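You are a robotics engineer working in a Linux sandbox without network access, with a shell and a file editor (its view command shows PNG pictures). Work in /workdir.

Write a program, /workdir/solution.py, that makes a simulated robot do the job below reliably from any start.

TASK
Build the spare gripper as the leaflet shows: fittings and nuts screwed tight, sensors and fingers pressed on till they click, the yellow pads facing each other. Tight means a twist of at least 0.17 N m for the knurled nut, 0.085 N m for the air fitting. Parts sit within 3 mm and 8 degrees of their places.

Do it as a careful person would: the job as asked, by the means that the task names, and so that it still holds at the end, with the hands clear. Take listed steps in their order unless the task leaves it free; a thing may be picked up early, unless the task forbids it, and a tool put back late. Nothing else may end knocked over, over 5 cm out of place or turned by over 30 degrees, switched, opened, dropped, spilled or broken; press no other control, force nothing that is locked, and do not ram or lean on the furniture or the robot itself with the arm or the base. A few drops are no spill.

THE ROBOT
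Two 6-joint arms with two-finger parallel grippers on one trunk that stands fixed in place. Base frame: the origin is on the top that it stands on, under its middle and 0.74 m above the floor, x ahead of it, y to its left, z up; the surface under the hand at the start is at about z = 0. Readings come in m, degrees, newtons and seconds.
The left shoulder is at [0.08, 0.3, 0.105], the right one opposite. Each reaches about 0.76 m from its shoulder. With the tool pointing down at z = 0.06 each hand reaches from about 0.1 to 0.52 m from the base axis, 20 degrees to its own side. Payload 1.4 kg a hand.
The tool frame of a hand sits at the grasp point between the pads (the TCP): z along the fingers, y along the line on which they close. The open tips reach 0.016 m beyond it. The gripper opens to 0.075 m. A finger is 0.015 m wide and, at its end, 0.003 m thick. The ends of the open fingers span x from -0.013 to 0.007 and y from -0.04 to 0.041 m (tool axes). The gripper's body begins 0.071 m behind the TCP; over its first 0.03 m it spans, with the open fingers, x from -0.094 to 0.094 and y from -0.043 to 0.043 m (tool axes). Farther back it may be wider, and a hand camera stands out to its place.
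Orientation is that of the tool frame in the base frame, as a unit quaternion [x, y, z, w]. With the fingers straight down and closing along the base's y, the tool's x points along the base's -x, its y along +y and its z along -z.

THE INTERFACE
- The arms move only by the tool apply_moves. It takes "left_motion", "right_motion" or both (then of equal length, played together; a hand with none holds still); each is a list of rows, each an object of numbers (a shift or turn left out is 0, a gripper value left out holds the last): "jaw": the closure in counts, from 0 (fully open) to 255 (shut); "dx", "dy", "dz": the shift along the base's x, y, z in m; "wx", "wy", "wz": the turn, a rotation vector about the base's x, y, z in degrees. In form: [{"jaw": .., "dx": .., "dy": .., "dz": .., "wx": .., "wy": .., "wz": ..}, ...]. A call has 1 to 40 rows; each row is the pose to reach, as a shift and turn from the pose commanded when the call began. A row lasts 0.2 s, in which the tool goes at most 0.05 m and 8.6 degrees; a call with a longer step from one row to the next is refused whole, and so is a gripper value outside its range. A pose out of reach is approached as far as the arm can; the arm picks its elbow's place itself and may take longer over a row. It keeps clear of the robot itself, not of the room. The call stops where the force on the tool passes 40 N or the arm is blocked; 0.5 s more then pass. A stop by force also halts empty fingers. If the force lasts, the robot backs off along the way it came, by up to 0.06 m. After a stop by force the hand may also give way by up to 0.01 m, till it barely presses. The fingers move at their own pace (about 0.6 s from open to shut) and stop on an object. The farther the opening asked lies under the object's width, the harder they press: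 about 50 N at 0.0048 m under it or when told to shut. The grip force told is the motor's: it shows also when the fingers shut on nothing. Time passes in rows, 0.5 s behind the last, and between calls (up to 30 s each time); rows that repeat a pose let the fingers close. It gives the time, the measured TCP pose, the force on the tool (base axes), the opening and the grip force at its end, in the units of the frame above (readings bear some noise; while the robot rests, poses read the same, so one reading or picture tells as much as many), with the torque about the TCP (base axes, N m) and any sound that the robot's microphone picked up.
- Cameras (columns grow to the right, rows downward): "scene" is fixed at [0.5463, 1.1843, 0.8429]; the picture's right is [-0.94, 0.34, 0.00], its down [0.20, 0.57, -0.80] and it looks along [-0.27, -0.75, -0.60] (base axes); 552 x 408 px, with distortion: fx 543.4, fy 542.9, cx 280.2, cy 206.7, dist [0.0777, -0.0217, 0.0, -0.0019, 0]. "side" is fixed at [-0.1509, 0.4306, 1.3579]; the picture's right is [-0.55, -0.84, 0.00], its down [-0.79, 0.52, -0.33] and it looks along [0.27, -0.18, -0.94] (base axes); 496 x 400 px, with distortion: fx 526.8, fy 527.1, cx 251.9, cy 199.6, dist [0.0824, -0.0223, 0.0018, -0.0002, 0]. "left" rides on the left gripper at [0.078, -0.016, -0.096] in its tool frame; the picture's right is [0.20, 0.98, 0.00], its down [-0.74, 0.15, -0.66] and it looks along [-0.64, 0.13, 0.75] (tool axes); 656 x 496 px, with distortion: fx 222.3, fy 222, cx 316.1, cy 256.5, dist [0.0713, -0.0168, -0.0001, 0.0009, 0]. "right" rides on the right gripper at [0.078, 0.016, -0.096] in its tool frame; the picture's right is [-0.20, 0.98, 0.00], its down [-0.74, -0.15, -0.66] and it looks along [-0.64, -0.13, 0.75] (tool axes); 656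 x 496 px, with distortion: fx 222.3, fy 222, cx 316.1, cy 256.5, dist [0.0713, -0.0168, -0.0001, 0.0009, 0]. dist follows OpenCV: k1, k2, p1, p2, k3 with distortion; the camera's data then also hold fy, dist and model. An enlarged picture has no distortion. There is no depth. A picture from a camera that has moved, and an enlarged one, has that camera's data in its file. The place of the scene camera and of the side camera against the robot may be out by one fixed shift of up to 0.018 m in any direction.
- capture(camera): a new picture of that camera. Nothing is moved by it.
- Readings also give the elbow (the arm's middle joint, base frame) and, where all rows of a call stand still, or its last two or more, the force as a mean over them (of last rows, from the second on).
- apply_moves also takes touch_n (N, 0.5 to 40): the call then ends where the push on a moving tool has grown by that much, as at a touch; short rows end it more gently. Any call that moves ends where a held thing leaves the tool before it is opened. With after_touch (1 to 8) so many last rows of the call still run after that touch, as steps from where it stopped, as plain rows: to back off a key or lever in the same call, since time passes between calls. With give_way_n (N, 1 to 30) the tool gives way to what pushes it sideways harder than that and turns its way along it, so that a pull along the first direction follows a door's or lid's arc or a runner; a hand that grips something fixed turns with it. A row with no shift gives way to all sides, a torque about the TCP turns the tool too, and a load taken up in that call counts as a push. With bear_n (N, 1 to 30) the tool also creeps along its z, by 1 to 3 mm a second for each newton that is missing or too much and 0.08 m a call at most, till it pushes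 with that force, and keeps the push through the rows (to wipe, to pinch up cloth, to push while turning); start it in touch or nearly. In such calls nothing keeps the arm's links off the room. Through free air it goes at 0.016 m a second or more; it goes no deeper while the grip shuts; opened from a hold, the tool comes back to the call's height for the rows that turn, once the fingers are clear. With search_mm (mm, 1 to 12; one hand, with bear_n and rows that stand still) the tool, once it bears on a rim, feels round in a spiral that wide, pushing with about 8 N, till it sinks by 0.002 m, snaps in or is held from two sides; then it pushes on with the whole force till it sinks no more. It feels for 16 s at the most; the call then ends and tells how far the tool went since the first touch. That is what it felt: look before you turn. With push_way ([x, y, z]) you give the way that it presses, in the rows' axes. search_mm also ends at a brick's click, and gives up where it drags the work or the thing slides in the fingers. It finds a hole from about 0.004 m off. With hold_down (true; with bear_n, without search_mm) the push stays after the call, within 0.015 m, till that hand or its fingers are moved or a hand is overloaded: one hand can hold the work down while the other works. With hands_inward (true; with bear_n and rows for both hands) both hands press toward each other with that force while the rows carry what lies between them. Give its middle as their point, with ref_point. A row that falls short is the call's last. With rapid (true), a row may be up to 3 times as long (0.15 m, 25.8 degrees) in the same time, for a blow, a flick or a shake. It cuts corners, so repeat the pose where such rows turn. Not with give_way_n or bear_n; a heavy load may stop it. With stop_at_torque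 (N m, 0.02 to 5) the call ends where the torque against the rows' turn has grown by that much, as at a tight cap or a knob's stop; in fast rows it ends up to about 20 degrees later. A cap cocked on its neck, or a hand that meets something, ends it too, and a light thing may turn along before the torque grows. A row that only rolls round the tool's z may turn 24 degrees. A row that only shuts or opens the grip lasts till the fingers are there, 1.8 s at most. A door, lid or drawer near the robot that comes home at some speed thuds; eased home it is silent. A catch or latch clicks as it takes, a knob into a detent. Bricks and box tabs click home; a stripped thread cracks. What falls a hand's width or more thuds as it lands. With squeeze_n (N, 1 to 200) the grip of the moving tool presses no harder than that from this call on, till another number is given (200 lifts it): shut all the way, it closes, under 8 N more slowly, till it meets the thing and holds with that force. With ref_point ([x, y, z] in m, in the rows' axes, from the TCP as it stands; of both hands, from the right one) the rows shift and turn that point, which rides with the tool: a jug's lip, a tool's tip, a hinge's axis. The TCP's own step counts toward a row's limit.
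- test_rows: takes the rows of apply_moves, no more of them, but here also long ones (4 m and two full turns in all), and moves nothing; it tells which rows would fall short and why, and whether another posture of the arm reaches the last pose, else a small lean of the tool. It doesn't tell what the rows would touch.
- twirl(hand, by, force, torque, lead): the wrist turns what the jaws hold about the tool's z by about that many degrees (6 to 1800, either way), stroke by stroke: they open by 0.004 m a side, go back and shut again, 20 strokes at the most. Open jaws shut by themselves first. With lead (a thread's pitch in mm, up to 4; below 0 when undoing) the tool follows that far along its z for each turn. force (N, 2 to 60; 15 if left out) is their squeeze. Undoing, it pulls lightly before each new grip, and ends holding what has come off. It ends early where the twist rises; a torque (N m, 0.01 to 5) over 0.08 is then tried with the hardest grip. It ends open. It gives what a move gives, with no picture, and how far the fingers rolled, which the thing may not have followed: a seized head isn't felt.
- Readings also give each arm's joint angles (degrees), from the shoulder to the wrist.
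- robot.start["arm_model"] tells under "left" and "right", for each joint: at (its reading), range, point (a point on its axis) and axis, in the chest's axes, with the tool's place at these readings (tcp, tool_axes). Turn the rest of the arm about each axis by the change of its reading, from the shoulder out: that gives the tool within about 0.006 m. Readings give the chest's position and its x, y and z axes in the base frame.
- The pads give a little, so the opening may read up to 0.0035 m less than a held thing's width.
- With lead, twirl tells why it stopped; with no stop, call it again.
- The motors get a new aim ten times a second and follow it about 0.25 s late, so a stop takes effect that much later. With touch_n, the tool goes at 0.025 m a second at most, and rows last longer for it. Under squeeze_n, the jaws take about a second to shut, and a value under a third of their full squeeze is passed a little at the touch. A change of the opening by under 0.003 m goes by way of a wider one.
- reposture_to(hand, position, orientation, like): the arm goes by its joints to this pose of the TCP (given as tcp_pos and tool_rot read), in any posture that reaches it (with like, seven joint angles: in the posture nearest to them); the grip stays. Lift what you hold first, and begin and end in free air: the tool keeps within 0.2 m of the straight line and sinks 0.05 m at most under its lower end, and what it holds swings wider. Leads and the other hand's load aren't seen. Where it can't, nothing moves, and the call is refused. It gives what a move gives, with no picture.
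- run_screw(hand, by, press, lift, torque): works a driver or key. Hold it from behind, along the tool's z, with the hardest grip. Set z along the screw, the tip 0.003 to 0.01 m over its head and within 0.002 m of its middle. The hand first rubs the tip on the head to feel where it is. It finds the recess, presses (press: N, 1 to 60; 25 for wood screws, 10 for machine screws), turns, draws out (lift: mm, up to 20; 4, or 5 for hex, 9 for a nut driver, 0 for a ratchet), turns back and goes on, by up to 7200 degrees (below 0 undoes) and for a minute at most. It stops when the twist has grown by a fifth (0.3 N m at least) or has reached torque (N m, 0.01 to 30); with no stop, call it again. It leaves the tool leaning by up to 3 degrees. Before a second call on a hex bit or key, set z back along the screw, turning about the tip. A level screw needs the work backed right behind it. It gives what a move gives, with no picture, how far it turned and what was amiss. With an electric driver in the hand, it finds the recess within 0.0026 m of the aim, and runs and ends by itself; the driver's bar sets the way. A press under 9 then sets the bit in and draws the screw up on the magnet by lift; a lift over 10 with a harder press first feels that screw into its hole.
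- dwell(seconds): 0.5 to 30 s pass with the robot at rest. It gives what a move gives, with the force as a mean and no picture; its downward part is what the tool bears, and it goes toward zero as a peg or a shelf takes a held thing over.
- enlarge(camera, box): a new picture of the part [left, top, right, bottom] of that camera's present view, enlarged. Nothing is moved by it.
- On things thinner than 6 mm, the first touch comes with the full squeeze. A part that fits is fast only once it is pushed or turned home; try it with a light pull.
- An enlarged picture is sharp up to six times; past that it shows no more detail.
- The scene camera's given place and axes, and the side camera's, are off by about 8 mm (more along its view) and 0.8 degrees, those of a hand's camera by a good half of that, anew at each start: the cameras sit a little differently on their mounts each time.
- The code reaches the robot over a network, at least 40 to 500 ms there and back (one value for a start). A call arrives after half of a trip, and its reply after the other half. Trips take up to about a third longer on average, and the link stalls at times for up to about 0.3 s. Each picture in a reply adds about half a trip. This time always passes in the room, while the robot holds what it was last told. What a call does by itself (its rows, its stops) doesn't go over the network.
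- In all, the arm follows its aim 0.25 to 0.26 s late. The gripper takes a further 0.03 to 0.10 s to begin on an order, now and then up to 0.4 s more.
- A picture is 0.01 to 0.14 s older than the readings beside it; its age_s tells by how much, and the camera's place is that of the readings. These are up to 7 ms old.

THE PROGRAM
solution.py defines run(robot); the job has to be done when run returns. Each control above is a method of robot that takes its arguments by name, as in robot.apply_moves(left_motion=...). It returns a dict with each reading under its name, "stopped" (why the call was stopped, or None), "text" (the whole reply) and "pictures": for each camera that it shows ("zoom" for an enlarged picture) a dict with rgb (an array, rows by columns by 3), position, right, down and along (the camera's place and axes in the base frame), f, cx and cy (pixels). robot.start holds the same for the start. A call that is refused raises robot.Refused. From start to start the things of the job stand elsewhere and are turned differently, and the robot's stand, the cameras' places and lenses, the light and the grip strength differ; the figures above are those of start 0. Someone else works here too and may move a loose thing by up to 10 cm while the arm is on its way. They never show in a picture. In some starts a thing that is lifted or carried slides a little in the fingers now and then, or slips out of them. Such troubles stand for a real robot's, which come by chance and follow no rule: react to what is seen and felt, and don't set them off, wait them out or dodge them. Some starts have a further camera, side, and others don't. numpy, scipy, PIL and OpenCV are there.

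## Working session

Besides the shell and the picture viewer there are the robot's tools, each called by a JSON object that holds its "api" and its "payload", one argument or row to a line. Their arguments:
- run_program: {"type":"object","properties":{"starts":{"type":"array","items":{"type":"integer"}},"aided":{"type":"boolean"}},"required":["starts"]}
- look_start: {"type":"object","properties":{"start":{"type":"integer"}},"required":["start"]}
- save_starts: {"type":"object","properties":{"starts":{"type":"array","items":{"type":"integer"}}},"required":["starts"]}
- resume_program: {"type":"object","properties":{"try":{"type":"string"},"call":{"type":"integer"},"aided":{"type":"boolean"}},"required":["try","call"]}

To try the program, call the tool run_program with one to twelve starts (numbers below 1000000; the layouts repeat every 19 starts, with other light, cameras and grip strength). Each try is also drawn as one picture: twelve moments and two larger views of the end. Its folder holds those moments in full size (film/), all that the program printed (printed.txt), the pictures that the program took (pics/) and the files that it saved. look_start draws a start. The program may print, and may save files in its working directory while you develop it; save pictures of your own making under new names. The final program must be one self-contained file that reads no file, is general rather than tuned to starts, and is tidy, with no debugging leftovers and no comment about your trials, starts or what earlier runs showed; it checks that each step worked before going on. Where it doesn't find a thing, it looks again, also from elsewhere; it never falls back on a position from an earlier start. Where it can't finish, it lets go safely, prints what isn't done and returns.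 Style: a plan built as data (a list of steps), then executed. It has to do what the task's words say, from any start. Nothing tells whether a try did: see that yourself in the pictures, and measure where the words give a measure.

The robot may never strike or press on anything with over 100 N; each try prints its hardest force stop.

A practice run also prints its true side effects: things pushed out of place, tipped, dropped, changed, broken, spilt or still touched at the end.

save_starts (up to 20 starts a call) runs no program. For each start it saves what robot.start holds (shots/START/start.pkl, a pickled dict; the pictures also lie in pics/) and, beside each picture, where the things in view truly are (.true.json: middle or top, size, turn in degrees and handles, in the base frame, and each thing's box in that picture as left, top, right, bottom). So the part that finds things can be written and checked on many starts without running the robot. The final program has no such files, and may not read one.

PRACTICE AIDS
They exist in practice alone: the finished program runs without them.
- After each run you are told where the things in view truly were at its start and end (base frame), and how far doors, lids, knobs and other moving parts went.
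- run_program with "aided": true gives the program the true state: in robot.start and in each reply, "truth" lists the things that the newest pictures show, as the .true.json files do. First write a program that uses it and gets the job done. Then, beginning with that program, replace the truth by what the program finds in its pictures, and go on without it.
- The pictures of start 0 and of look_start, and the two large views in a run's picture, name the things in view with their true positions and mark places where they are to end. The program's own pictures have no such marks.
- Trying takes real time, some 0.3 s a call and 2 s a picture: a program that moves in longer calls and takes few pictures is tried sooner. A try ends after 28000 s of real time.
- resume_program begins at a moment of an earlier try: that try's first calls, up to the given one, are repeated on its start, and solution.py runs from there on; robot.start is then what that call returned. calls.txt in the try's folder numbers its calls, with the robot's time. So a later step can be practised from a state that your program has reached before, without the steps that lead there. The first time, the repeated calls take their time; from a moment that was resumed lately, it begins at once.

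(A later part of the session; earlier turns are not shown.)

```bash
cd /workdir && cat work.py
```

```text
from plan import *

RESTING = (4, 4, 1.5, 0.5, 0.5, 10)  # how far a resting part's pose may be off, in mm and degrees


class Hold:
    """A part in a hand, with its pose in the tool's frame."""

    def __init__(self, hand, part, at):
        """Shuts the fingers on a part that is at a pose."""
        self.hand, self.part, self.grip = hand, part, GRIPS[part.kind.name]
        self.grasp = inv(hand.tool) @ at
        self.grasp[1, 3] -= carry(self.grasp, self.grip.point)[1]
        up = hand.tool[2, :3]
        self.prior, self.doubt = self.grasp, np.diag([0.3, 0.3, 0.3, 0.8, 1.0, 1.5]) ** 2
        self.doubt[:3, :3] += 2.0 ** 2 * np.outer(np.cross(Y, up), np.cross(Y, up)) + 0.5 ** 2 * np.outer(up, up)
        opening = hand.width
        hand.grip(0)
        if abs(hand.width + 1 - self.grip.width) > 4.5:
            state(hand, "missed")
            hand.grip(opening)
            raise Lost(part)
        hand.hold = self

    @property
    def at(self):
        return self.hand.tool @ self.grasp

    @property
    def balls(self):
        points = np.r_[self.part.shape.corners()[::2], self.part.shape.points[::12]]
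        return np.c_[carry(self.grasp, points), np.zeros(len(points))]

    def tool_for(self, at):
        return at @ inv(self.grasp)

    def look(self):
        self.measure(self.hand.look(carry(self.at, self.part.kind.middle), 2.2 * self.part.kind.reach), 6)

    def measure(self, view, span=3):
        """Finds the part between the fingers; what the pick told about it counts unless the part has slid since."""
        kind = self.part.kind
        sighting = seek(view, kind.shape, view.tool @ self.grasp, (2, 2, 2, 3, 3, 8), span, by="match")
        note("held", view, kind.shape, sighting.at, sighting.match)
        seen, axes = inv(view.tool) @ sighting.at, np.kron(np.eye(2), view.tool[:3, :3].T)
        ray = seen[:3, 3] - self.hand.mount()[:3, 3]
        noise = 9 * axes @ sighting.noise @ axes.T + np.diag([0.1, 0.1, 0.1, 0.3, 0.3, 0.3]) ** 2
        noise[:3, :3] += np.outer(ray, ray) * (0.2 / kind.reach) ** 2
        news = gap(seen @ kind.spin(seen, self.prior), self.prior)
        surprise = news @ np.linalg.solve(self.doubt + noise, news)
        if sighting.match > 0.35:
            slid = np.diag([4, 0.3, 4, 1, 8, 2]) ** 2
            doubt = self.doubt + slid * (surprise > 30)
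            self.grasp = nudge(self.prior, doubt @ np.linalg.solve(doubt + noise, news))
        say("held", round(sighting.match, 2), "news", news, "surprise", round(surprise, 1), "taken", gap(self.grasp, self.prior))


def misplacement(view, kind, step, housing, before):
    """How far a part is seen from its site, but for what the line of sight leaves open, and how well its edges match."""
    sighting = seek(view, kind.shape, housing @ step.site, (1.5, 1.5, 2, 0.7, 0.7, 6), 4, [(before, housing, -0.6)],
                    (-20, 0, 20) if kind.period == 60 else (0,), "match")
    note("check", view, kind.shape, sighting.at, sighting.match)
    offset = gap(inv(housing) @ sighting.at, step.site)[:3]
    ray = unit(carry(inv(housing), view.pose[:3, 3]) - step.site[:3, 3])
    weights = np.array([0.3 if step.slides else 1.0, 1.0, 0.6]) ** 2
    return offset - ray * (weights @ (offset * ray)) / (weights @ ray ** 2 + 0.05), sighting.match


class Seat:
    """The present step's part from the moment that it is in the housing."""

    def __init__(self, part, step, housing, grasp):
        self.part, self.grasp, self.height, self.before = part, grasp, step.rest, housing.kind
        self.turned, self.fast, self.doubts = 0.0, False, 0
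        shape = Shape().join(housing.shape, pose())
        shape.join(part.shape, step.site, edges=part.kind.period != 60 and not step.slides, walls=not step.slides)
        housing.kind = Kind("housing", 1, shape, "grey", 360, [TOP])


class Builder:
    """Carries out the steps of the plan."""

    def __init__(self, robot):
        self.room = Room(robot)
        self.finder = Finder(self.room)
        self.seat = None

    def see(self, hand, part, span, spins=(0,)):
        """Looks at a resting part from close by and corrects its pose."""
        view = hand.look(part.middle, 1.6 * part.kind.reach + 3 * span)
        sighting = seek(view, part.shape, part.at, RESTING, span, neighbours(part.kind, part.at, self.room.parts), spins)
        note("see", view, part.shape, sighting.at, sighting.match)
        say("see", part.kind.name, gap(sighting.at, part.at), round(sighting.match, 2), round(sighting.worth, 2))
        if sighting.match + 0.3 * sighting.worth < 0.48:
            raise Lost(part)
        part.put(pose(part.at[:3, 3], sighting.at[:3, :3]), part.stance, (5, 5, 20))
        part.learn(sighting, np.inf)

    def see_housing(self, hand, guess, site, span, size=160, stir=1.5):
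        """The housing's pose as this hand's camera sees it now, and the view; stir is how far it may have been pushed."""
        housing = self.room.housing
        view = hand.look(carry(guess, 0.7 * site[:3, 3] * (1, 1, 0)), size)
        screens = [(hand.hold.part.shape, hand.hold.at, 1.5)] if hand.hold else []
        sighting = seek(view, housing.shape, guess, (3, 3, 3, 1, 1, 3), span, screens, by="match")
        if sighting.match < 0.5:
            sighting = seek(view, housing.shape, guess, (3, 3, 3, 1, 1, 3), 14, screens, (0, -6, 6, -12, 12), "match")
        note("housing", view, housing.shape, sighting.at, sighting.match)
        say("housing", gap(sighting.at, guess), round(sighting.match, 2))
        if sighting.match < 0.35:
            raise Lost(housing)
        self.room.calibration.loosen(housing.slot, stir)
        housing.learn(sighting, np.inf)
        return view.pose @ sighting.relative, view

    def pick(self, part, step):
        """Takes up a part; gives the hold and the route that it was taken for."""
        room, grip = self.room, GRIPS[part.kind.name]
        route = plan_route(room, part, step)
        for left in (2, 1, 0):
            hand, grasp = route.hand, part.at @ route.grasp
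            room.approach(hand, grasp, 45, grip.opening)
            self.see(hand, part, 14, part.kind.spins(part.stance))
            route = plan_route(room, part, step) if left else route
            if route.hand is hand and near(part.at @ route.grasp, grasp, 16, 16):
                break
        say("route", hand.side, round(route.cost, 1), "lean", round(np.degrees(np.arccos(-route.grasp[2, 2]))), route.stance and route.goal[:3, 3])
        grasp = inv(part.at) @ eased(room, hand, part, route.grasp)
        say("eased", gap(grasp, route.grasp))
        hand.line(hand.lifted(part.at @ grasp, 28))
        hand.settle(hand.lifted(part.at @ grasp, 28), 2.0, 3)
        hand.line(part.at @ grasp, pace=12)
        self.see(hand, part, 5)
        error = hand.settle(part.at @ grasp, 1.2)
        say("at grasp", error, true_gap(part))
        if error[2] < -4:
            raise Blocked(f"the fingers don't get down to the {part.kind.name}")
        hold = Hold(hand, part, part.at)
        state(hand, "gripped")
        room.parts.remove(part)
        hand.shift(Z * 10, pace=8)
        hand.line(hand.lifted(hand.tool, 22))
        hold.look()
        return hold, route

    def set_down(self, hold, goal, stance):
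        hand, part = hold.hand, hold.part
        self.room.approach(hand, hold.tool_for(goal), 25)
        hold.look()
        hand.line(pose(Z * 5) @ hold.tool_for(goal))
        hand.settle(pose(Z * 4) @ hold.tool_for(goal), 1.5, 3, tilt=1.0)
        hand.shift(-Z * 10, pace=3, rest=1)
        say("set down", gap(hold.at, goal))
        part.put(hold.at @ part.kind.spin(hold.at, goal), stance, (3, 3, 10))
        self.room.parts.append(part)
        self.let_go(hand, hold.grip.opening)

    def put_aside(self, hold):
        """Sets a held part down on the nearest free spot."""
        hand = hold.hand
        options = [(at @ hold.part.kind.spin(at, hold.at), stance) for at, stance in free_rests(self.room, hold.part)]
        tools = np.array([hold.tool_for(at) for at, _ in options])
        hand.hold = None
        clear, height = self.room.clearance(hand, tools, hold.grip.opening)
        hand.hold = hold
        costs = (np.linalg.norm(tools[:, :3, 3] - hand.tool[:3, 3], axis=1) + 20 * (12 - np.nan_to_num(clear)).clip(0)
                 + 1000 * (hand.margin(tools) < 3) + 1000 * (height < -1) + 10 * self.room.aversion(hand, tools))
        self.set_down(hold, *options[costs.argmin()])

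    def release(self, hand, opening):
        """Eases the push on a held part and opens the fingers."""
        if hand.hold:
            hand.line(pose(-Z) @ hand.tool)
            hand.grip(opening)

    def let_go(self, hand, opening):
        self.release(hand, opening)
        hand.shift(Z * 14, pace=8)
        hand.line(hand.lifted(hand.tool, 28))

    def fetch(self, step):
        """Brings a part into its site, by way of the table where one carry can't do it."""
        room = self.room
        self.finder.require(step.kind)
        part = min(room.all(step.kind), key=lambda part: best_route(room, part, step).cost - 100 * min(part.worth, 0.58))
        for _ in range(5):
            hold, route = self.pick(part, step)
            if route.stance is None:
                break
            self.set_down(hold, route.goal, route.stance)
        else:
            raise Trouble(f"the {step.name} can't be brought to the housing")
        hand, entry = hold.hand, pose(Z * step.entry) @ route.goal
        room.approach(hand, hold.tool_for(room.housing.at @ entry), 22)
        housing = self.align(hold, room.housing.at, step, 12)
        hand.line(hand.lifted(hold.tool_for(housing @ entry), 9))
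        housing = self.lower(hold, step, route.goal, housing, step.entry)
        self.seat = Seat(part, step, room.housing, route.grasp)
        return hold, housing

    def align(self, hold, housing, step, span=3):
        """Sees the held part and the housing in one picture; gives the housing's pose."""
        housing, view = self.see_housing(hold.hand, housing, step.site, span, max(140, 2 * hold.part.kind.reach))
        hold.measure(view)
        return housing

    def range_error(self, hold, housing, step, height):
        """A picture tells little of distances along the line of sight; a part that rests at a known height does.

        Gives the housing's pose as it is seen, and the shift that it needs.
        """
        housing = self.align(hold, housing, step)
        ray = hold.at[:3, 3] - (hold.hand.tool @ hold.hand.mount())[:3, 3]
        excess = gap(inv(housing) @ hold.at, step.site)[2] - height
        say("range", step.kind, round(excess, 2), gap(inv(housing) @ hold.at, step.site)[:3])
        return housing, ray / ray[2] * np.clip(excess, -4.5, 4.5)

    def lower(self, hold, step, site, housing, level):
        """Lowers a part from a level above its site till it sits, or till its thread or catch begins."""
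        hand, point, lead = hold.hand, hold.grasp[:3, 3], np.zeros(3)
        tilt = 0.5 if hold.part.kind.reach < 30 else 0.8 if hold.part.kind.reach < 60 else 1.3
        hand.heard, sits = "", step.rest + min(2.5, (step.entry - step.rest) / 2 - 0.3)
        ahead = unit((hold.at[:3, 3] - (hand.tool @ hand.mount())[:3, 3]) * (1, 1, 0))

        def above(height, aside=np.zeros(3)):
            return hold.tool_for(pose(lead + aside + Z * height) @ housing @ site)

        def offset():
            return gap(inv(pose(lead) @ housing) @ hold.at, site)

        for attempt in range(14):
            if attempt % 5 == 0 and level > step.entry - 3.5 and hold.part.kind.period < 90:
                beside = above(step.entry + 3, 5 * unit(hand.tool[:3, 1] * (1, 1, 0)))
                hand.line(beside, pace=8)
                hand.settle(beside, 1.2, 3, point, tilt)
                hand.dip(10)
                housing, lead = self.range_error(hold, housing, step, step.entry)
                level, lead = step.entry, lead + 0.5 * ahead
                hand.dip(-8, pace=4)
            hand.line(above(level + 3), pace=5)
            hand.settle(above(level + 3), 1.0, 3, point, tilt)
            housing = self.align(hold, housing, step)
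            aside = attempt ** 0.5 * (0.55 * np.cos(2.4 * attempt) * ahead + 0.35 * np.sin(2.4 * attempt) * np.cross(Z, ahead)) * (attempt > 1)
            error = hand.settle(hand.dipped(above(level, aside), -2), 0.6, 6, point, tilt)
            hand.dip(min(level - step.rest + 7, 11) - error[2])
            landed = offset()
            if sits < offset()[2] < level - 2:
                hand.line(above(step.rest - 5), pace=3, rest=1)
            say("try", attempt, "settled", error[:3], "landed", landed[:3], "end", offset(), "f", hand.force, hand.heard)
            if offset()[2] < sits or "snap" in hand.heard:
                return pose(lead) @ housing
            level = offset()[2]
        raise Trouble(f"the {step.name} doesn't go in")

    def regrip(self, step):
        """Takes hold again of the part in the housing; gives the hold and the housing's pose."""
        room, grip, seat = self.room, GRIPS[step.kind], self.seat
        costs = site_costs(room, step)
        side, lean, yaw = np.unravel_index(costs.argmin(), costs.shape)
        hand, site, seat.grasp = room.hands[side], pose(Z * seat.height) @ step.site, grip.tools[lean, yaw]
        room.approach(hand, room.housing.at @ site @ seat.grasp, 45, grip.width + step.play)
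        housing = room.housing.at
        for rise in (28, 0):
            housing, _ = self.see_housing(hand, housing, site, 10)
            hand.line(hand.lifted(housing @ site @ seat.grasp, rise), pace=10)
            hand.settle(hand.lifted(housing @ site @ seat.grasp, rise), 1.0, 3)
        try:
            hold = Hold(hand, seat.part, housing @ site)
        except Lost:
            self.seat, room.housing.kind = None, seat.before
            raise Dropped(seat.part, hand.tool[:3, 3]) from None
        if not (step.thread or seat.fast):
            housing = self.lower(hold, step, step.site, housing, seat.height)
        return hold, housing

    def press(self, hold, step):
        hand = hold.hand
        for force in (8, 12, 16, 22):
            if "snap" in hand.heard:
                break
            hand.play([hand.aim] * 8, bear_n=force, push_way=[0, 0, -1])
            say("press", force, hand.force, hand.heard)
        if "snap" not in hand.heard:
            raise Trouble(f"the {step.name} didn't click")
        self.seat.height, self.seat.fast = 0.0, True

    def centre(self, hold, step, housing):
        """Slides a seated part to its place along the housing, looking at it with the fingers open."""
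        hand, slack, last = hold.hand, 0.3, np.inf
        for left in range(4, -1, -1):
            self.release(hand, hold.grip.width + step.play)
            housing, offset, match = self.judge(hand, step, housing)
            say("centre", offset, round(match, 2), truth_of(step))
            if abs(offset[0]) < 0.9 or match < 0.33 or not left:
                return housing
            slack, last = slack + 0.6 * (abs(offset[0] - last) < 0.6), offset[0]
            hold = Hold(hand, hold.part, housing @ pose(X * offset[0]) @ step.site)
            off = gap(inv(housing) @ hold.at, step.site)[0]
            hand.settle(pose(-(off + np.clip(off, -slack, slack)) * housing[:3, 0]) @ hand.tool, 0.7, 3, tilt=0.2)

    def screw(self, hold, step, housing):
        """Turns a part in, stroke by stroke, till the twist has risen at the end of the thread."""
        hand, thread, seat = hold.hand, step.thread, self.seat
        full, halted = 360 * thread.length / thread.pitch, False
        for _ in range(60):
            start, centre, heading = hand.tool, hold.at[:3, 3], yaw_of(housing)
            forth = min(self.stroke_room(hold, step, housing)[1], max(full + 60 - seat.turned, 40))
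            self.spin(hand, start, centre, -forth, 12, 5.0, stop_at_torque=1.4 * thread.twist)
            done = wrap(-angles(hand.tool @ inv(start))[2] - 90) + 90
            seat.turned += done
            seat.height = max(thread.length - seat.turned / 360 * thread.pitch, 0.0)
            say("stroke", round(forth), round(seat.turned), gap(inv(housing) @ hold.at, step.site)[:3], hand.force, hand.torque[2], bool(hand.stopped), hand.heard, truth_of(step))
            if hand.stopped and (abs(seat.turned - full) < 60 or halted and done < 35):
                break
            halted = bool(hand.stopped)
            hand.grip(hold.grip.width + step.play)
            housing, _ = self.see_housing(hand, housing, step.site, 5, stir=3.0)
            if wrap(heading - yaw_of(housing)) > 6 and seat.turned > full - 60:
                break
            if seat.turned > full + 720:
                raise Trouble(f"the {step.name} turns without getting tight")
            hold, housing = self.turn_back(hold, step, housing)
        else:
            raise Trouble(f"there is no room to turn the {step.name}")
        seat.height, seat.fast = 0.0, True
        return housing

    def on_axis(self, hold, step, housing, turn_by=0):
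        """The pose of the seated part and the tool's pose on it, both turned as the hand is and by so much more."""
        site, grasp = housing @ pose(Z * self.seat.height) @ step.site, self.seat.grasp
        at = site @ flat(0, 0, 0, yaw_of(inv(site) @ hold.hand.tool @ inv(grasp)) + turn_by)
        return at, at @ grasp

    def turn_back(self, hold, step, housing):
        """Turns the open hand back round a screw and takes hold again, of a hexagon by its flats."""
        hand, back = hold.hand, self.stroke_room(hold, step, housing)[0]
        back = back // 60 * 60 if hold.part.kind.period and back > 60 else back
        at, tool = self.on_axis(hold, step, housing)
        self.spin(hand, tool, at[:3, 3], back, 15)
        housing, _ = self.see_housing(hand, housing, step.site, 5, stir=0.2)
        at, tool = self.on_axis(hold, step, housing)
        hand.settle(tool, 0.8, 3)
        return Hold(hand, hold.part, at), housing

    def stroke_room(self, hold, step, housing):
        """How far the hand can turn round a seated part: against the clock and with it."""
        hand = hold.hand
        tools = np.array([self.on_axis(hold, step, housing, angle)[1] for angle in np.arange(-180, 181, 5)])
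        held, hand.hold = hand.hold, None
        clear = self.room.clearance(hand, tools, hold.grip.width + step.play)[0]
        hand.hold = held
        for least in (0.5, -0.7, -2):
            free = (hand.margin(tools) > 3) & (clear > least)
            free[34:39] = True
            ways = [5 * int(np.cumprod(way).sum()) for way in (free[37:], free[35::-1])]
            if sum(ways) >= 70:
                break
        return ways

    def spin(self, hand, start, centre, by, pace, sink=0.0, **options):
        """Turns the tool from a pose about an upright axis; on the way it is aimed lower by sink."""
        count = int(abs(by) / pace + 0.999) or 1
        turns = [flat(*centre, by * (i + 1) / count) @ pose(-centre) @ start for i in range(count)]
        tools = [pose(-Z * sink) @ tool for tool in turns] + [pose(-Z * sink / 4) @ turns[-1]]
        hand.play([hand.reading(tool) for tool in tools], rapid=True, **options)
        self.room.calibration.loosen(hand.share[:6], 0.08)

    def judge(self, hand, step, housing):
        """The housing's pose, how far the seated part is from its site and how well it is seen."""
        kind = self.seat.part.kind
        housing, view = self.see_housing(hand, housing, step.site, 8, max(160, 2.2 * kind.reach), 3.0)
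        return housing, *misplacement(view, kind, step, housing, self.seat.before.shape)

    def check(self, hand, step, housing):
        """Sees whether the part sits in its site; one that the fingers have felt there twice over passes."""
        seat = self.seat
        _, offset, match = self.judge(hand, step, housing)
        say("CHECK", step.kind, offset, round(match, 2), truth_of(step))
        if (match < 0.33 or np.linalg.norm(offset) > 1.9) and seat.doubts < 2:
            seat.doubts += 1
            seat.height = 0.0 if seat.fast or match < 0.33 else np.clip(2 * offset[2], 0, 5)
            raise Trouble(f"the {step.name} isn't seen in its place")

    def mount(self, step):
        """Brings a part to its site and fastens it there."""
        self.finder.require("housing")
        for hand in self.room.hands:
            if hand.hold:
                self.put_aside(hand.hold)
        hold, housing = self.regrip(step) if self.seat else self.fetch(step)
        if step.thread:
            housing = self.screw(hold, step, housing)
        if step.click and not self.seat.fast:
            self.press(hold, step)
        if step.slides:
            housing = self.centre(hold, step, housing)
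        self.let_go(hold.hand, hold.grip.width + step.play)
        self.check(hold.hand, step, housing)

    def back_off(self):
        """Takes the hands up and away from whatever they were working on."""
        for hand in self.room.hands:
            if hand.hold and self.seat:
                self.let_go(hand, hand.hold.grip.width + 9)
            elif hand.tool[2, 3] < 130:
                hand.allow(1.0)
                hand.shift(Z * 14, pace=8)
                hand.line(hand.lifted(hand.tool, 25), pace=12)

    def carry_out(self, step):
        """Does one step, starting over from where things are after any trouble."""
        self.seat = None
        for attempt in range(12):
            try:
                if attempt:
                    self.back_off()
                return self.mount(step)
            except Hopeless:
                raise
            except Trouble as trouble:
                print(f"{step.name}: {trouble}")
                say("TROUBLE", trouble, "in", [f.name for f in traceback.extract_tb(trouble.__traceback__)][1:])
                if isinstance(trouble, (Lost, Dropped)) and not (self.seat and trouble.part is self.seat.part):
                    self.finder.forget(trouble.part, trouble.place)
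                if self.room.intent:
                    self.room.shunned.append(self.room.intent)
                    self.room.intent = None
        raise Hopeless(f"the {step.name} went wrong too often")

    def withdraw(self):
        """Lets go safely of whatever is still held and takes both hands clear."""
        with suppress(Trouble):
            self.back_off()
        for hand in self.room.hands:
            with suppress(Trouble):
                if hand.hold:
                    self.put_aside(hand.hold)
            with suppress(Trouble):
                self.room.park(hand)
```

```bash
cd /workdir && cat hand.py; cat plan.py
```

```text
from kinds import *
from arm import *

OPEN = 75.0
WIDE = (108, 0, 548, 333)  # the part of a hand camera's picture that overlooks the table
CAMERA = {side: pose((78, -16 * k, -96.2), squared(np.array(
    [[0.203 * k, -0.7386, -0.6428], [0.9792, 0.1536 * k, 0.1324 * k], [0.001 * k, -0.6563, 0.7545]])))
    for side, k in (("left", 1), ("right", -1))}


class Trouble(Exception):
    """A step that didn't work."""


class Hopeless(Trouble):
    """Trouble against which no further try helps."""


class Blocked(Trouble):
    """An arm can't go the way that was chosen."""


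class Lost(Trouble):
    """A part isn't where it was."""

    def __init__(self, part):
        super().__init__(f"the {part.kind.name} isn't where it was")
        self.part, self.place = part, part.middle


class Dropped(Trouble):
    """A part has left the fingers."""

    def __init__(self, part, place):
        super().__init__(f"the {part.kind.name} has left the fingers")
        self.part, self.place = part, place


class Hand:
    """One arm with its gripper and camera. Poses are true ones (mm) unless they are called read."""

    def __init__(self, robot, side, calibration):
        self.robot, self.side, self.calibration = robot, side, calibration
        self.sign = 1 if side == "left" else -1
        self.share = np.arange(Calibration.ARM) + (0 if side == "left" else Calibration.ARM)
        self.heard, self.hold = "", None
        self.take(robot.start)
        self.chain = Chain(robot.start["arm_model"][side], np.array(robot.start["chest position"]), self.read)
        self.home = self.chain.slopes(upright(self.chain.foot + (339, 0, 112), 0))[:3, 3:]
        self.lens, self.seat = View(robot.start["pictures"][side]), CAMERA[side]
        self.aim, self.table = self.read, None
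        self.parking = upright((225, 320 * self.sign, 165), 5 * self.sign, 5)

    def take(self, reply):
        value = lambda name: np.array(reply[f"{self.side}_{name}"], float)
        self.read = pose(value("tcp_pos") * 1000, Rotation.from_quat(value("tool_rot")).as_matrix())
        self.force, self.torque = value("wrist_force"), value("torque")
        self.width, self.squeeze = float(value("grip_width")) * 1000, float(value("gripper_force"))
        self.stopped, self.short = reply["stopped"], "out of reach" in reply["text"]
        self.reply = reply  # debug
        self.listen(reply)

    def listen(self, reply):
        self.heard += "".join(line for line in reply["text"].splitlines() if line.startswith("heard"))

    @property
    def load(self):
        """Points of the held part, as balls in the tool's frame."""
        return self.hold.balls if self.hold else np.zeros((0, 4))

    def stand(self, errors):
        foot = pose(self.chain.foot)
        return nudge(foot, errors[6:12] - np.r_[self.home @ errors[3:6], 0, 0, 0]) @ inv(foot)

    def corrector(self, read):
        """A function that gives the true tool pose for a state of the calibration."""
        slopes = self.chain.slopes(read)

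        def true_tool(state):
            errors = state[self.share]
            return self.stand(errors) @ nudge(read, slopes @ errors[:6]) @ pose(Z * errors[18])
        return true_tool

    def margin(self, tools):
        errors = self.calibration.state[self.share]
        return self.chain.margin(inv(self.stand(errors)) @ tools @ pose(-Z * errors[18]), errors[:6])

    def lifted(self, tool, by):
        """The pose so much higher, leaning outwards as far as the arm needs to get there."""
        across = self.chain.posture(tool)[2][1]
        tools = np.array([nudge(tool, np.r_[Z * by, -lean * across]) for lean in range(0, 46, 3)])
        return tools[np.argmax(np.minimum(self.margin(tools), 2))]

    def true(self, read):
        return self.corrector(read)(self.calibration.state)

    def reading(self, goal):
        """The read pose at which the tool truly is at goal."""
        read = goal
        for _ in range(3):
            read = nudge(read, gap(goal, self.true(read)))
        return read

    @property
    def tool(self):
        return self.true(self.read)

    def mount(self, state=None):
        return nudge(self.seat, (self.calibration.state if state is None else state)[self.share][12:18])

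    def play(self, reads, opening=None, **options):
        """Goes through read poses, in rows and calls no longer than the robot takes."""
        path, longest = [self.aim], np.array([48, 8.3]) * (3 if options.get("rapid") else 1)
        for read in reads:
            start, step = path[-1], gap(read, path[-1])
            count = int((np.linalg.norm(step.reshape(2, 3), axis=1) / longest).max()) + 1
            path += [nudge(start, step * (i + 1) / count) for i in range(count)]
        jaw = {} if opening is None else {"jaw": int(round(255 * (1 - np.clip(opening / OPEN, 0, 1))))}
        for first in range(1, len(path), 40):
            steps = [gap(read, path[first - 1]) / (1000, 1000, 1000, 1, 1, 1) for read in path[first:first + 40]]
            rows = [dict(zip(("dx", "dy", "dz", "wx", "wy", "wz"), map(float, step)), **jaw) for step in steps]
            try:
                self.take(self.robot.apply_moves(**{f"{self.side}_motion": rows}, **options))
            except self.robot.Refused as refusal:
                raise Blocked(f"a move was refused: {refusal}") from refusal
            self.aim = self.read if self.stopped or self.short or "bear_n" in options else path[first + len(rows) - 1]
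            if self.stopped or self.short: say("STOP", self.side, extra(self.reply)[:200])
            if opening:
                self.hold = None
            if self.hold and self.width < self.hold.grip.width - 6.5:
                part, self.hold = self.hold.part, None
                raise Dropped(part, self.tool[:3, 3])
            if self.stopped:
                return

    def shift(self, step, pace=25.0, rest=0, **options):
        """Moves the commanded pose by a step (mm, degrees) along a straight line."""
        step = np.r_[step, np.zeros(6 - len(step))]
        count = int(max(np.linalg.norm(step[:3]) / pace, np.linalg.norm(step[3:]) / 8) + 0.999) or 1
        self.play([nudge(self.aim, step * min(i + 1, count) / count) for i in range(count + rest)], **options)

    def line(self, goal, **options):
        self.shift(gap(self.reading(goal), self.aim), **options)

    def allow(self, share):
        """Takes a share of the tool's present lag behind its command as lasting, so that later moves make up for it."""
        self.aim = nudge(self.aim, share * gap(self.read, self.aim))

    def settle(self, goal, within=0.6, tries=5, point=np.zeros(3), tilt=0.5):
        """Corrects the command till a point of the tool has got to where goal puts it, in spite of the friction."""
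        worst, stuck = np.inf, 0
        for left in range(tries, -1, -1):
            error = gap(goal @ pose(point), self.tool @ pose(point))
            before, worst = worst, np.abs(error * (1, 1, 0.6, 0.6, 0.6, 0.6)).max()
            stuck += worst > max(6, before - 1)
            if stuck > 2 or worst > 6 and not left:
                say("stuck", error, left, self.force)
                raise Blocked(f"the {self.side} hand doesn't get to its place")
            if not left or np.linalg.norm(error * (1, 1, 0.4, tilt, tilt, tilt)) < within:
                break
            self.shift(0.8 * gap(goal, self.tool) * min(8 / worst, 1))
        self.allow(0.5)
        return error

    def dipped(self, tool, depth):
        """A pose lowered by the shoulder alone."""
        way = self.chain.slopes(tool)[:, 1]
        return nudge(tool, way * depth / -way[2])

    def dip(self, depth, pace=3.0, **options):
        """Lowers the tool by the shoulder alone: the other joints stick, so it keeps to its line."""
        count = int(abs(depth) / pace + 0.999)
        self.play([self.dipped(self.aim, depth * min(i + 1, count) / count) for i in range(count + 1)], **options)

    def swing(self, stations, **options):
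        """Goes through read poses along the arm's natural way."""
        self.allow(0.2)
        reads = [self.aim]
        for station in stations:
            reads += self.chain.sweep(reads[-1], station) + [station]
        self.play(reads[1:], **options)
        if self.stopped:
            raise Blocked(f"the {self.side} arm was stopped on its way: {self.stopped}")

    def grip(self, opening, **options):
        self.play([self.aim], opening=opening, **options)

    def look(self, point=None, size=None, box=WIDE):
        """An enlarged picture, of size mm around a point if one is given, with the camera's true pose."""
        if point is not None:
            self.lens.pose = self.tool @ self.mount()
            half = np.clip(size / 2 * self.lens.scale(np.asarray(point)), 41.5, 247) * np.array([1.31, 1])
            middle = np.clip(self.lens.project(point), half, self.lens.rgb.shape[1::-1] - half)
            box = np.r_[middle - half, middle + half]
        reply = self.robot.enlarge(camera=self.side, box=[int(v) for v in box])
        self.listen(reply)
        view = View(reply["pictures"]["zoom"])
        view.corrector = self.corrector(view.pose @ inv(self.seat))
        view.hand, view.width = self, self.width
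        return self.place(view)

    def place(self, view):
        """Gives a view the camera's pose as it is known now."""
        view.tool = view.corrector(self.calibration.state)
        view.pose = view.tool @ self.mount()
        view.screens = [(claw_shape(round(view.width)), view.tool, 0.6)]
        return view

    def find_camera(self):
        """Learns where the camera sits from the fingers that it sees."""
        for opening in (OPEN, 20.0):
            self.grip(opening)
            view = self.look(carry(self.tool, (0, 0, -8)), 45 + opening * 0.55)
            view.pose, claws = self.mount(), claw_shape(opening)
            starts = [pose(view.pose[:3, :3] @ (a, b, 0)) for a in range(-12, 13, 3) for b in range(-12, 13, 3)]
            blur = view.scale(np.zeros(3)) * 1.5
            starts.sort(key=lambda at: -Edges(view, claws, at, 2 * blur, blur=2.0).support(at, blur).mean())
            at, match, certainty = max((fit(view, claws, at, (8, 8, 8, 0.3, 0.3, 0.3), 3) for at in starts[:5]),
                                       key=lambda result: result[1])
            note("claws", view, claws, at, match)
            if match > 0.5:
                noise = np.linalg.inv(certainty) * 4 + np.diag([0.25, 0.25, 0.25, 0.3, 0.3, 0.3]) ** 2
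                self.calibration.update(lambda state: gap(view.pose @ inv(self.mount(state)), at), noise, self.share)
        self.grip(OPEN)
from route import *


class Thread(NamedTuple):
    length: float
    pitch: float
    twist: float  # N m at which it is tight


class Step(NamedTuple):
    name: str
    kind: str
    site: np.ndarray  # the part's pose in the housing
    entry: float  # how far above its site the part first meets the assembly
    thread: Thread = None
    click: bool = False
    slides: bool = False  # whether it stays free to slide along the housing

    @property
    def rest(self):
        """How far above its site the part gets without being screwed or pressed."""
        return self.thread.length if self.thread else 4.0 * self.click

    @property
    def play(self):
        """How much wider than the part the fingers open at its site."""
        return 12 if self.thread else 9


FITTING, NUT = Thread(4.0, 1.337, 0.085), Thread(6.0, 1.0, 0.17)
HALF_TURN = flat(0, 0, 0, 180)
PLAN = [
    Step("first air fitting", "fitting", flat(25, -53.9, -8), 7.4, FITTING),
    Step("second air fitting", "fitting", flat(-25, -53.9, -8), 7.4, FITTING),
    Step("pinion", "pinion", flat(0, 0, -12), 19.7),
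    Step("first toothed jaw", "rack", flat(-10, -17.2, -12), 12, slides=True),
    Step("second toothed jaw", "rack", HALF_TURN @ flat(-10, -17.2, -12), 12, slides=True),
    Step("first dowel pin", "dowel", flat(71.15, -18, -12), 12.3),
    Step("second dowel pin", "dowel", flat(-71.15, 18, -12), 12.3),
    Step("cover", "cover", flat(0, 0, 0), 24),
    Step("first knurled nut", "nut", flat(71.2, 14.1, 8), 14, NUT),
    Step("second knurled nut", "nut", flat(-71.2, -14.1, 8), 14, NUT),
    Step("first sensor", "sensor", flat(25, 52.2, -18), 18.1, click=True),
    Step("second sensor", "sensor", flat(-25, 52.2, -18), 18.1, click=True),
    Step("first finger", "finger", flat(-35.1, -7.9, 10), 14, click=True, slides=True),
    Step("second finger", "finger", HALF_TURN @ flat(-35.1, -7.9, 10), 14, click=True, slides=True),
]
```

```bash
cd /workdir && cat room.py route.py
```

```text
from hand import *

MAST = mast_shape()


@lru_cache
def gripper_balls(sign, opening):
    """Balls (x, y, z, radius) that fill a gripper with its camera, in the tool's frame."""
    balls = [(88, -16 * sign, -108, 24), (50, -8 * sign, -118, 20), (-44, 0, -128, 40)]
    balls += [(x, y, -82, 22) for x in (-70, -42, -14) for y in (-30, 0, 30)]
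    for k in (1, -1):
        balls += [(x, k * (opening / 2 + 12), -64, 12) for x in np.linspace(-76, -5, 6)]
        for z in (14, 10, 5, 0, -6, -13, -21, -30, -42):
            radius, back = np.interp(z, (-52, -13.5, 15.5), (11.8, 3.7, 1.5)), np.interp(z, (-52, 0, 15.5), (-62, -15, -4))
            count = int((6.5 - back) / (2 * radius + 2)) + 1
            balls += [(x, k * (opening / 2 + radius), z, radius) for x in np.linspace(back + radius, 6.5 - radius, count)]
    return np.array(balls, float)


def placed(tools, balls):
    centres = balls[:, :3] @ tools[:, :3, :3].transpose(0, 2, 1) + tools[:, None, :3, 3]
    return np.concatenate([centres, 0 * centres[..., :1] + balls[:, 3:]], -1)


def arm_balls(hand, tools):
    """For each tool pose, the balls of the foot and upper arm, and those of the forearm and wrist."""
    _, points, axes = hand.chain.posture(tools)

    def row(a, b, radii):
        shares = np.linspace(0, 1, len(radii))
        return np.stack([np.c_[a + (b - a) * share, np.full(len(a), r)] for share, r in zip(shares, radii)], 1)
    foot, shoulder, elbow, knuckle, wrist, _ = points.transpose(1, 0, 2)
    return (np.hstack([row(foot + 20 * Z, shoulder, (50, 50, 64)), row(shoulder, elbow, [33] * 7)]),
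            np.hstack([row(elbow, knuckle, [33] * 7), row(wrist, wrist + 55 * axes[:, 4], (40, 40))]))


def between(these, those):
    """The least gap between two sets of balls."""
    apart = np.linalg.norm(these[..., :, None, :3] - those[..., None, :, :3], axis=-1)
    return (apart - these[..., :, None, 3] - those[..., None, :, 3]).min((-2, -1))


class Clutter:
    """How high the unknown things stand: all room is taken but that through which bare table was seen.

    What isn't a wall is taken to slope back from its foot, as the leaflet does.
    """
    CELL, CORNER, SIZE = 5.0, np.array([-150, -750]), (180, 300)
    LEVELS = (0, 15, 30, 45, 65, 90, 120, 150, 180, 220, 260, 300, 600)

    def __init__(self):
        self.cells = np.dstack([*(np.indices(self.SIZE) * self.CELL + self.CORNER[:, None, None]), np.zeros(self.SIZE)])
        self.heights, self.spaces = np.full(self.SIZE, 600.0), None

    def carve(self, views, parts):
        """Frees the room that these views show to be empty but for the known parts."""
        strange, masked = np.zeros((2, *self.SIZE), bool)
        for view in views:
            known = grown(sum(silhouette(view, part.shape, part.at) for part in parts), 9)
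            other = cv2.blur(view.paints.share("bare"), (5, 5)) < 0.5
            bare = view.paints.free & ~grown(other, 4)
            marks = np.dstack([bare, view.paints.free & other & ~known, known]).astype(np.float32)
            for level in self.LEVELS[:-3]:
                points = self.cells + Z * level
                seen = sample(marks, view.project(points), cv2.BORDER_CONSTANT) > 0.5
                seen &= ((points - view.pose[:3, 3]) @ view.pose[:3, 2:3] > 40) & (level < view.pose[2, 3] - 30)
                self.heights[seen[..., 0] & (self.heights > level)] = level
                if not level:
                    strange, masked = strange | seen[..., 1], masked | seen[..., 2]
        self.heights[masked & ~strange] = 0
        for part in parts:
            self.heights[self.under(part)] = 0
        if self.spaces is None:
            self.heights[~strange & (self.cells[..., 0] < 430) & (np.abs(self.cells[..., 1]) < 430)] = 0
        heights = cv2.morphologyEx(self.heights, cv2.MORPH_OPEN, np.ones((2, 2)))
        wall = cv2.erode(np.uint8(heights > 300), np.ones((self.SIZE[0] * 2 // 3, 1)), borderValue=0).any(0)
        heights[self.cells[..., 0] < 110] = 0
        slope = 1.73 * self.CELL * cv2.distanceTransform(np.uint8(heights > 0), cv2.DIST_L2, 5)
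        heights = np.where(wall, 600, np.minimum(heights, 20 + slope))
        self.spaces = [(cv2.distanceTransform(np.uint8(heights <= level), cv2.DIST_L2, 5) - 0.5) * self.CELL
                       for level in self.LEVELS[:-1]]

    def under(self, part):
        outline = cv2.convexHull(carry(part.at, part.shape.corners())[:, :2].astype(np.float32))
        corners = self.cell(outline[:, 0])[:, ::-1].astype(np.int32)
        return grown(cv2.fillConvexPoly(np.zeros(self.SIZE, np.uint8), corners, 1), 2)

    def cell(self, points):
        return np.clip(((points[..., :2] - self.CORNER) / self.CELL).round().astype(int), 0, np.subtract(self.SIZE, 1))

    def distance(self, points):
        rows, columns = np.moveaxis(self.cell(points), -1, 0)
        return np.min([np.hypot(space[rows, columns].clip(0), (points[..., 2] - top).clip(0))
                       for space, top in zip(self.spaces, self.LEVELS[1:])], 0)


class Room:
    """What stands on the table, and the arms' ways among it."""

    def __init__(self, robot):
        self.calibration = Calibration()
        self.hands = [Hand(robot, side, self.calibration) for side in ("left", "right")]
        self.parts, self.clutter = [], Clutter()
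        self.intent, self.shunned = None, []  # the hand and tool pose last aimed at, and those at which work went wrong

    def all(self, name):
        return [part for part in self.parts if part.kind.name == name]

    @property
    def housing(self):
        return self.all("housing")[0]

    def other(self, hand):
        return self.hands[self.hands[0] is hand]

    def aversion(self, hand, tools):
        """The cost of trying again what has gone wrong before."""
        return sum(15 * near(tools, tool, 30, 20) + 5 * near(tools, tool, 30, 179) for whose, tool in self.shunned if whose is hand)

    def distance(self, points, skip=None):
        """How far points are from all things but one part; beyond 80 mm it isn't exact."""
        result, near = self.clutter.distance(points), np.linalg.norm(points[..., :2], axis=-1) < 130
        result[near] = np.minimum(result[near], MAST.distance(points[near]))
        for part in self.parts:
            near = np.linalg.norm(points - part.middle, axis=-1) < part.kind.reach + 80
            if part is not skip and near.any():
                result[near] = np.minimum(result[near], part.shape.distance(carry(inv(part.at), points[near])))
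        return result

    def clearance(self, hand, tools, opening, skip=None, parked=True):
        """For each tool pose, the gap between the arm with its load and all things, and its height over the table.

        The other arm counts as parked, or else where it is.
        """
        gripper, (base, forearm) = gripper_balls(hand.sign, round(opening)), arm_balls(hand, tools)
        body = placed(tools, gripper[:12])
        balls = np.hstack([placed(tools, np.r_[gripper, hand.load]), forearm])
        other = self.other(hand)
        beside = (other.parking if parked else other.tool)[None]
        rest = np.hstack([*arm_balls(other, beside), placed(beside, gripper_balls(other.sign, OPEN)[:18])])
        gaps = [(self.distance(balls[..., :3], skip) - balls[..., 3]).min(1),
                between(np.hstack([body, forearm]), rest) - 10, between(balls[:, :len(gripper):2], base)]
        return np.min(gaps, 0), (balls[..., 2] - balls[..., 3]).min(1)

    def travel(self, hand, goal, opening=None):
        """Takes the tool to a pose by a way that keeps clear of everything."""
        ways = []
        for stations in self.ways(hand, goal):
            tools = np.array(sum((hand.chain.sweep(a, b, 0.4) for a, b in zip([hand.tool] + stations, stations)), [hand.tool]))
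            clear = np.minimum(*self.clearance(hand, tools, max(hand.width, opening or 0), parked=False))
            away = [clear[end] - 2 + 0.3 * np.linalg.norm(tools[:, :3, 3] - tools[end, :3, 3], axis=1) for end in (0, -1)]
            margins = hand.margin(tools)
            spare = (clear - np.minimum(np.minimum(*away), 16)).min() - 50 * (margins.min() < min(margins[0], 0) - 2)
            ways.append((np.nan_to_num(spare, nan=-99), stations))
            if spare >= 0:
                break
        spare, stations = max(ways, key=lambda way: way[0])
        say("travel", hand.side, len(ways), round(spare, 1), goal[:3, 3])
        if spare < -14:
            raise Blocked(f"there is no clear way for the {hand.side} arm")
        self.calibration.loosen(hand.share[:6], 0.08)
        fresh = [b for a, b in zip([hand.tool] + stations, stations) if np.abs(gap(a, b)).max() > 0.1]
        hand.swing([hand.reading(station) for station in fresh or [goal]], opening=opening)

    @staticmethod
    def ways(hand, goal):
        """Lists of stations to a goal, the plainest first; a long way leads over the loose parts."""
        ends = np.array([hand.chain.polar(hand.tool), hand.chain.polar(goal)])
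        far = np.linalg.norm(gap(goal, hand.tool)[:2]) > 70
        drawn_in, round_about = ends.copy(), np.array([ends[0], ends.mean(0), ends[1]])
        drawn_in[:, 1], round_about[1, 1] = ends[:, 1].clip(0, 330), ends[:, 1].max()
        for height in (0, 60, 85, 100, 120, 145, 170, 200)[2 * far:]:
            for polars in (ends, drawn_in, round_about):
                yield [hand.lifted(hand.chain.tool(polar), max(height - polar[2], 0)) for polar in polars] + [goal]

    def park(self, hand):
        if np.abs(gap(hand.parking, hand.tool)).max() > 30:
            self.travel(hand, hand.parking)

    def approach(self, hand, tool, rise, opening=None):
        """Takes a hand to so much above a pose, with the other one out of its way."""
        self.intent = hand, tool
        self.park(self.other(hand))
        self.travel(hand, hand.lifted(tool, rise), opening)
from find import *

LEANS = np.array([0, 7, -7, 15, -15, 25, -25, 35, -35, 45, -45, 90, -90])
TIPS = np.array([(4, 0, 15.5, 1), (-4, 0, 15.5, 1), (6.5, 0, 12.8, 1)])  # corners of the fingertips in the tool's frame
RELAY = 25.0  # the cost of setting a part down on the way


class Grip:
    """How a kind of part is held: the point between the pads, its width there and the yaws that suit it."""

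    def __init__(self, point, width, yaws=range(0, 360, 15), alike=True):
        self.point, self.width, self.alike, self.opening = point, width, alike, min(width + 16, OPEN)
        self.yaws = np.array(yaws)
        self.tools = np.array([[upright(point, yaw, lean) @ pose(-10 * Z) for yaw in yaws] for lean in LEANS])

    def on(self, at):
        """The tool poses on a part at a pose, raised a little where the fingertips would touch the table."""
        tools = at @ self.tools
        tools[..., 2, 3] += (1.5 - (tools[..., 2, :] @ TIPS.T).min(-1)).clip(0, 4)
        return tools

    def merged(self, costs):
        """Costs by hand, lean and yaw, without the yaw where the part is alike at all of them."""
        return costs.min(-1, keepdims=True) if self.alike else costs


GRIPS = {"fitting": Grip((0, 0, 19), 18), "pinion": Grip((0, 0, 20), 13.8), "dowel": Grip((0, 0, 24), 10),
         "nut": Grip((0, 0, 14), 24), "sensor": Grip((0, 0, 28), 16), "cover": Grip((0, 0, 7), 56, (0, 180)),
         "rack": Grip((-26, 0, 30), 9, (0, 90, 180, 270), alike=False),
         "finger": Grip((0, 7.85, 30), 21.5, (0, 180), alike=False)}


def grasp_costs(room, kind, at, rise, opening, skip=None, leans=90):
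    """By hand, lean and yaw: how awkward it is to hold a part at a pose and to lift it straight up by rise."""
    tools = GRIPS[kind.name].on(at)
    costs = np.full((2,) + tools.shape[:2], np.inf)
    for hand, cost in zip(room.hands, costs):
        margin = np.minimum(hand.margin(tools), hand.margin(pose(Z * rise) @ tools))
        slant = np.degrees(np.arccos(-tools[..., 2, 2].clip(-1, 1)))
        fair = (margin > 0.5) & (slant < 50) & (np.abs(LEANS)[:, None] <= leans) & (np.abs(tools[..., 2, 1]) < 0.3)
        if fair.any():
            clear, height = room.clearance(hand, tools[fair], opening, skip)
            bearing, roll = hand.chain.posture(tools[fair])[0][:, (0, 5)].T
            cost[fair] = (0.25 * slant[fair] + 20 * np.abs(tools[fair][:, 2, 1]) + 0.1 * (-hand.sign * bearing - 60).clip(0)
                          + 0.3 * (10 - margin[fair]).clip(0) + 0.01 * np.abs(roll) + (np.abs(roll) - 105).clip(0)
                          + 0.06 * (14 - clear).clip(0) ** 2 + np.where(clear < 0, 40, 0)
                          + np.where((clear < -12) | (height < 0), np.inf, 0))
        cost += room.aversion(hand, tools)
    return costs


def site_costs(room, step):
    """The same for a part on its way into the assembly; a screw wants room to be turned clockwise."""
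    grip, at = GRIPS[step.kind], room.housing.at @ step.site
    costs = grasp_costs(room, KINDS[step.kind], at, step.entry + 4, grip.width + step.play, leans=25)
    if step.thread:
        roomy = (costs < 40) & (np.array([hand.margin(grip.on(at)) for hand in room.hands]) > 4)
        free = np.cumprod([np.roll(roomy, i, -1) for i in range(9)], 0).sum(0)
        costs = costs + 2 * (9 - free) + np.where(free < 3, 30, 0)
    return costs


def eased(room, hand, part, grasp):
    """A grasp, shifted and turned a little where that keeps the fingers farther from the neighbours."""
    turns = (0, 5, -5) if part.stance.upright and not part.kind.period else (0,)
    options = [(part.at @ flat(0, 0, 0, by) @ grasp, shift, by) for shift in (0, 1.5, -1.5, 3, -3) for by in turns]
    tools = np.array([pose(shift * unit(np.cross(Z, tool[:3, 1]))) @ tool for tool, shift, _ in options])
    clear = room.clearance(hand, tools, GRIPS[part.kind.name].opening, part)[0]
    merit = np.minimum(clear, 5) - [0.2 * abs(shift) + 0.02 * abs(by) for _, shift, by in options]
    return tools[np.nan_to_num(merit, nan=-99).argmax()]


def free_rests(room, part):
    """Poses in which the part could be set down: open spots for either hand and for both, at several turns."""
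    spots = np.mgrid[130:400:15, -360:361:15, 10:11].reshape(3, -1).T.astype(float)
    space = room.distance(spots, part) - part.kind.reach
    merit = np.minimum(space, 55) - 0.05 * np.abs(spots[:, 0] - 250) - 100 * (space < 6)
    chosen = []
    for lane in (-220, -60, 60, 220):
        best = np.argmax(merit - 0.12 * np.abs(spots[:, 1] - lane))
        chosen += [spots[best]] * int(space[best] > 6)
        merit[np.linalg.norm(spots - spots[best], axis=1) < 60] -= 30
    stances = [min((s for s in part.kind.stances if s.upright), key=lambda s: s.rest[2, 3])] + ([] if part.stance.upright else
                                        [s for s in part.kind.stances if abs(s.rest[2, 2]) < 0.5])
    return [(flat(x, y, 0, yaw) @ pose(-carry(stance.rest, part.kind.middle) * (1, 1, 0)) @ stance.rest, stance)
            for x, y, _ in chosen for stance in stances
            for yaw in range(0, part.kind.period or 360, 45) if not (yaw and stance.upright and part.kind.period < 90)]


Route = namedtuple("Route", "cost hand grasp goal stance")


def plan_route(room, part, step):
    route = best_route(room, part, step)
    if np.isinf(route.cost):
        raise Lost(part)
    return route


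def best_route(room, part, step):
    """The next carry that brings a part nearer to its site.

    It gives the hand, the tool's pose on the part, and the part's goal: on the table in a stance, else in the housing.
    """
    grip = GRIPS[part.kind.name]
    here = grasp_costs(room, part.kind, part.at, 10, grip.opening, part)
    for hand, cost in zip(room.hands, here):
        cost -= 5 * near(grip.on(part.at), hand.tool, 70, 9)
    if part.stance.upright and part.kind.period:
        here[..., grip.yaws % min(part.kind.period, 90) > 0] = np.inf
    ends = [(step.site, None, site_costs(room, step))]
    onward = np.array([0.0])
    if (grip.merged(here) + grip.merged(ends[0][2])).min() > RELAY:
        ends += [(at, stance, grasp_costs(room, part.kind, at, 10, grip.opening, part)) for at, stance in free_rests(room, part)]
        onward = np.r_[0, np.full(len(ends) - 1, np.inf)]
    costs = np.array([grip.merged(cost) for _, _, cost in ends])
    for _ in range(3):
        held = (costs + onward[:, None, None, None]).min(0)
        onward[1:] = RELAY + (costs[1:] + held).min((1, 2, 3))
    totals = costs + onward[:, None, None, None] + grip.merged(here)
    end, side, lean, yaw = np.unravel_index(totals.argmin(), totals.shape)
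    goal, stance, there = ends[end]
    first, last = (here[side, lean].argmin(), there[side, lean].argmin()) if grip.alike else (yaw, yaw)
    return Route(totals.min(), room.hands[side], inv(part.at) @ grip.on(part.at)[lean, first],
                 goal @ grip.tools[lean, last] @ inv(grip.tools[lean, first]), stance)
```

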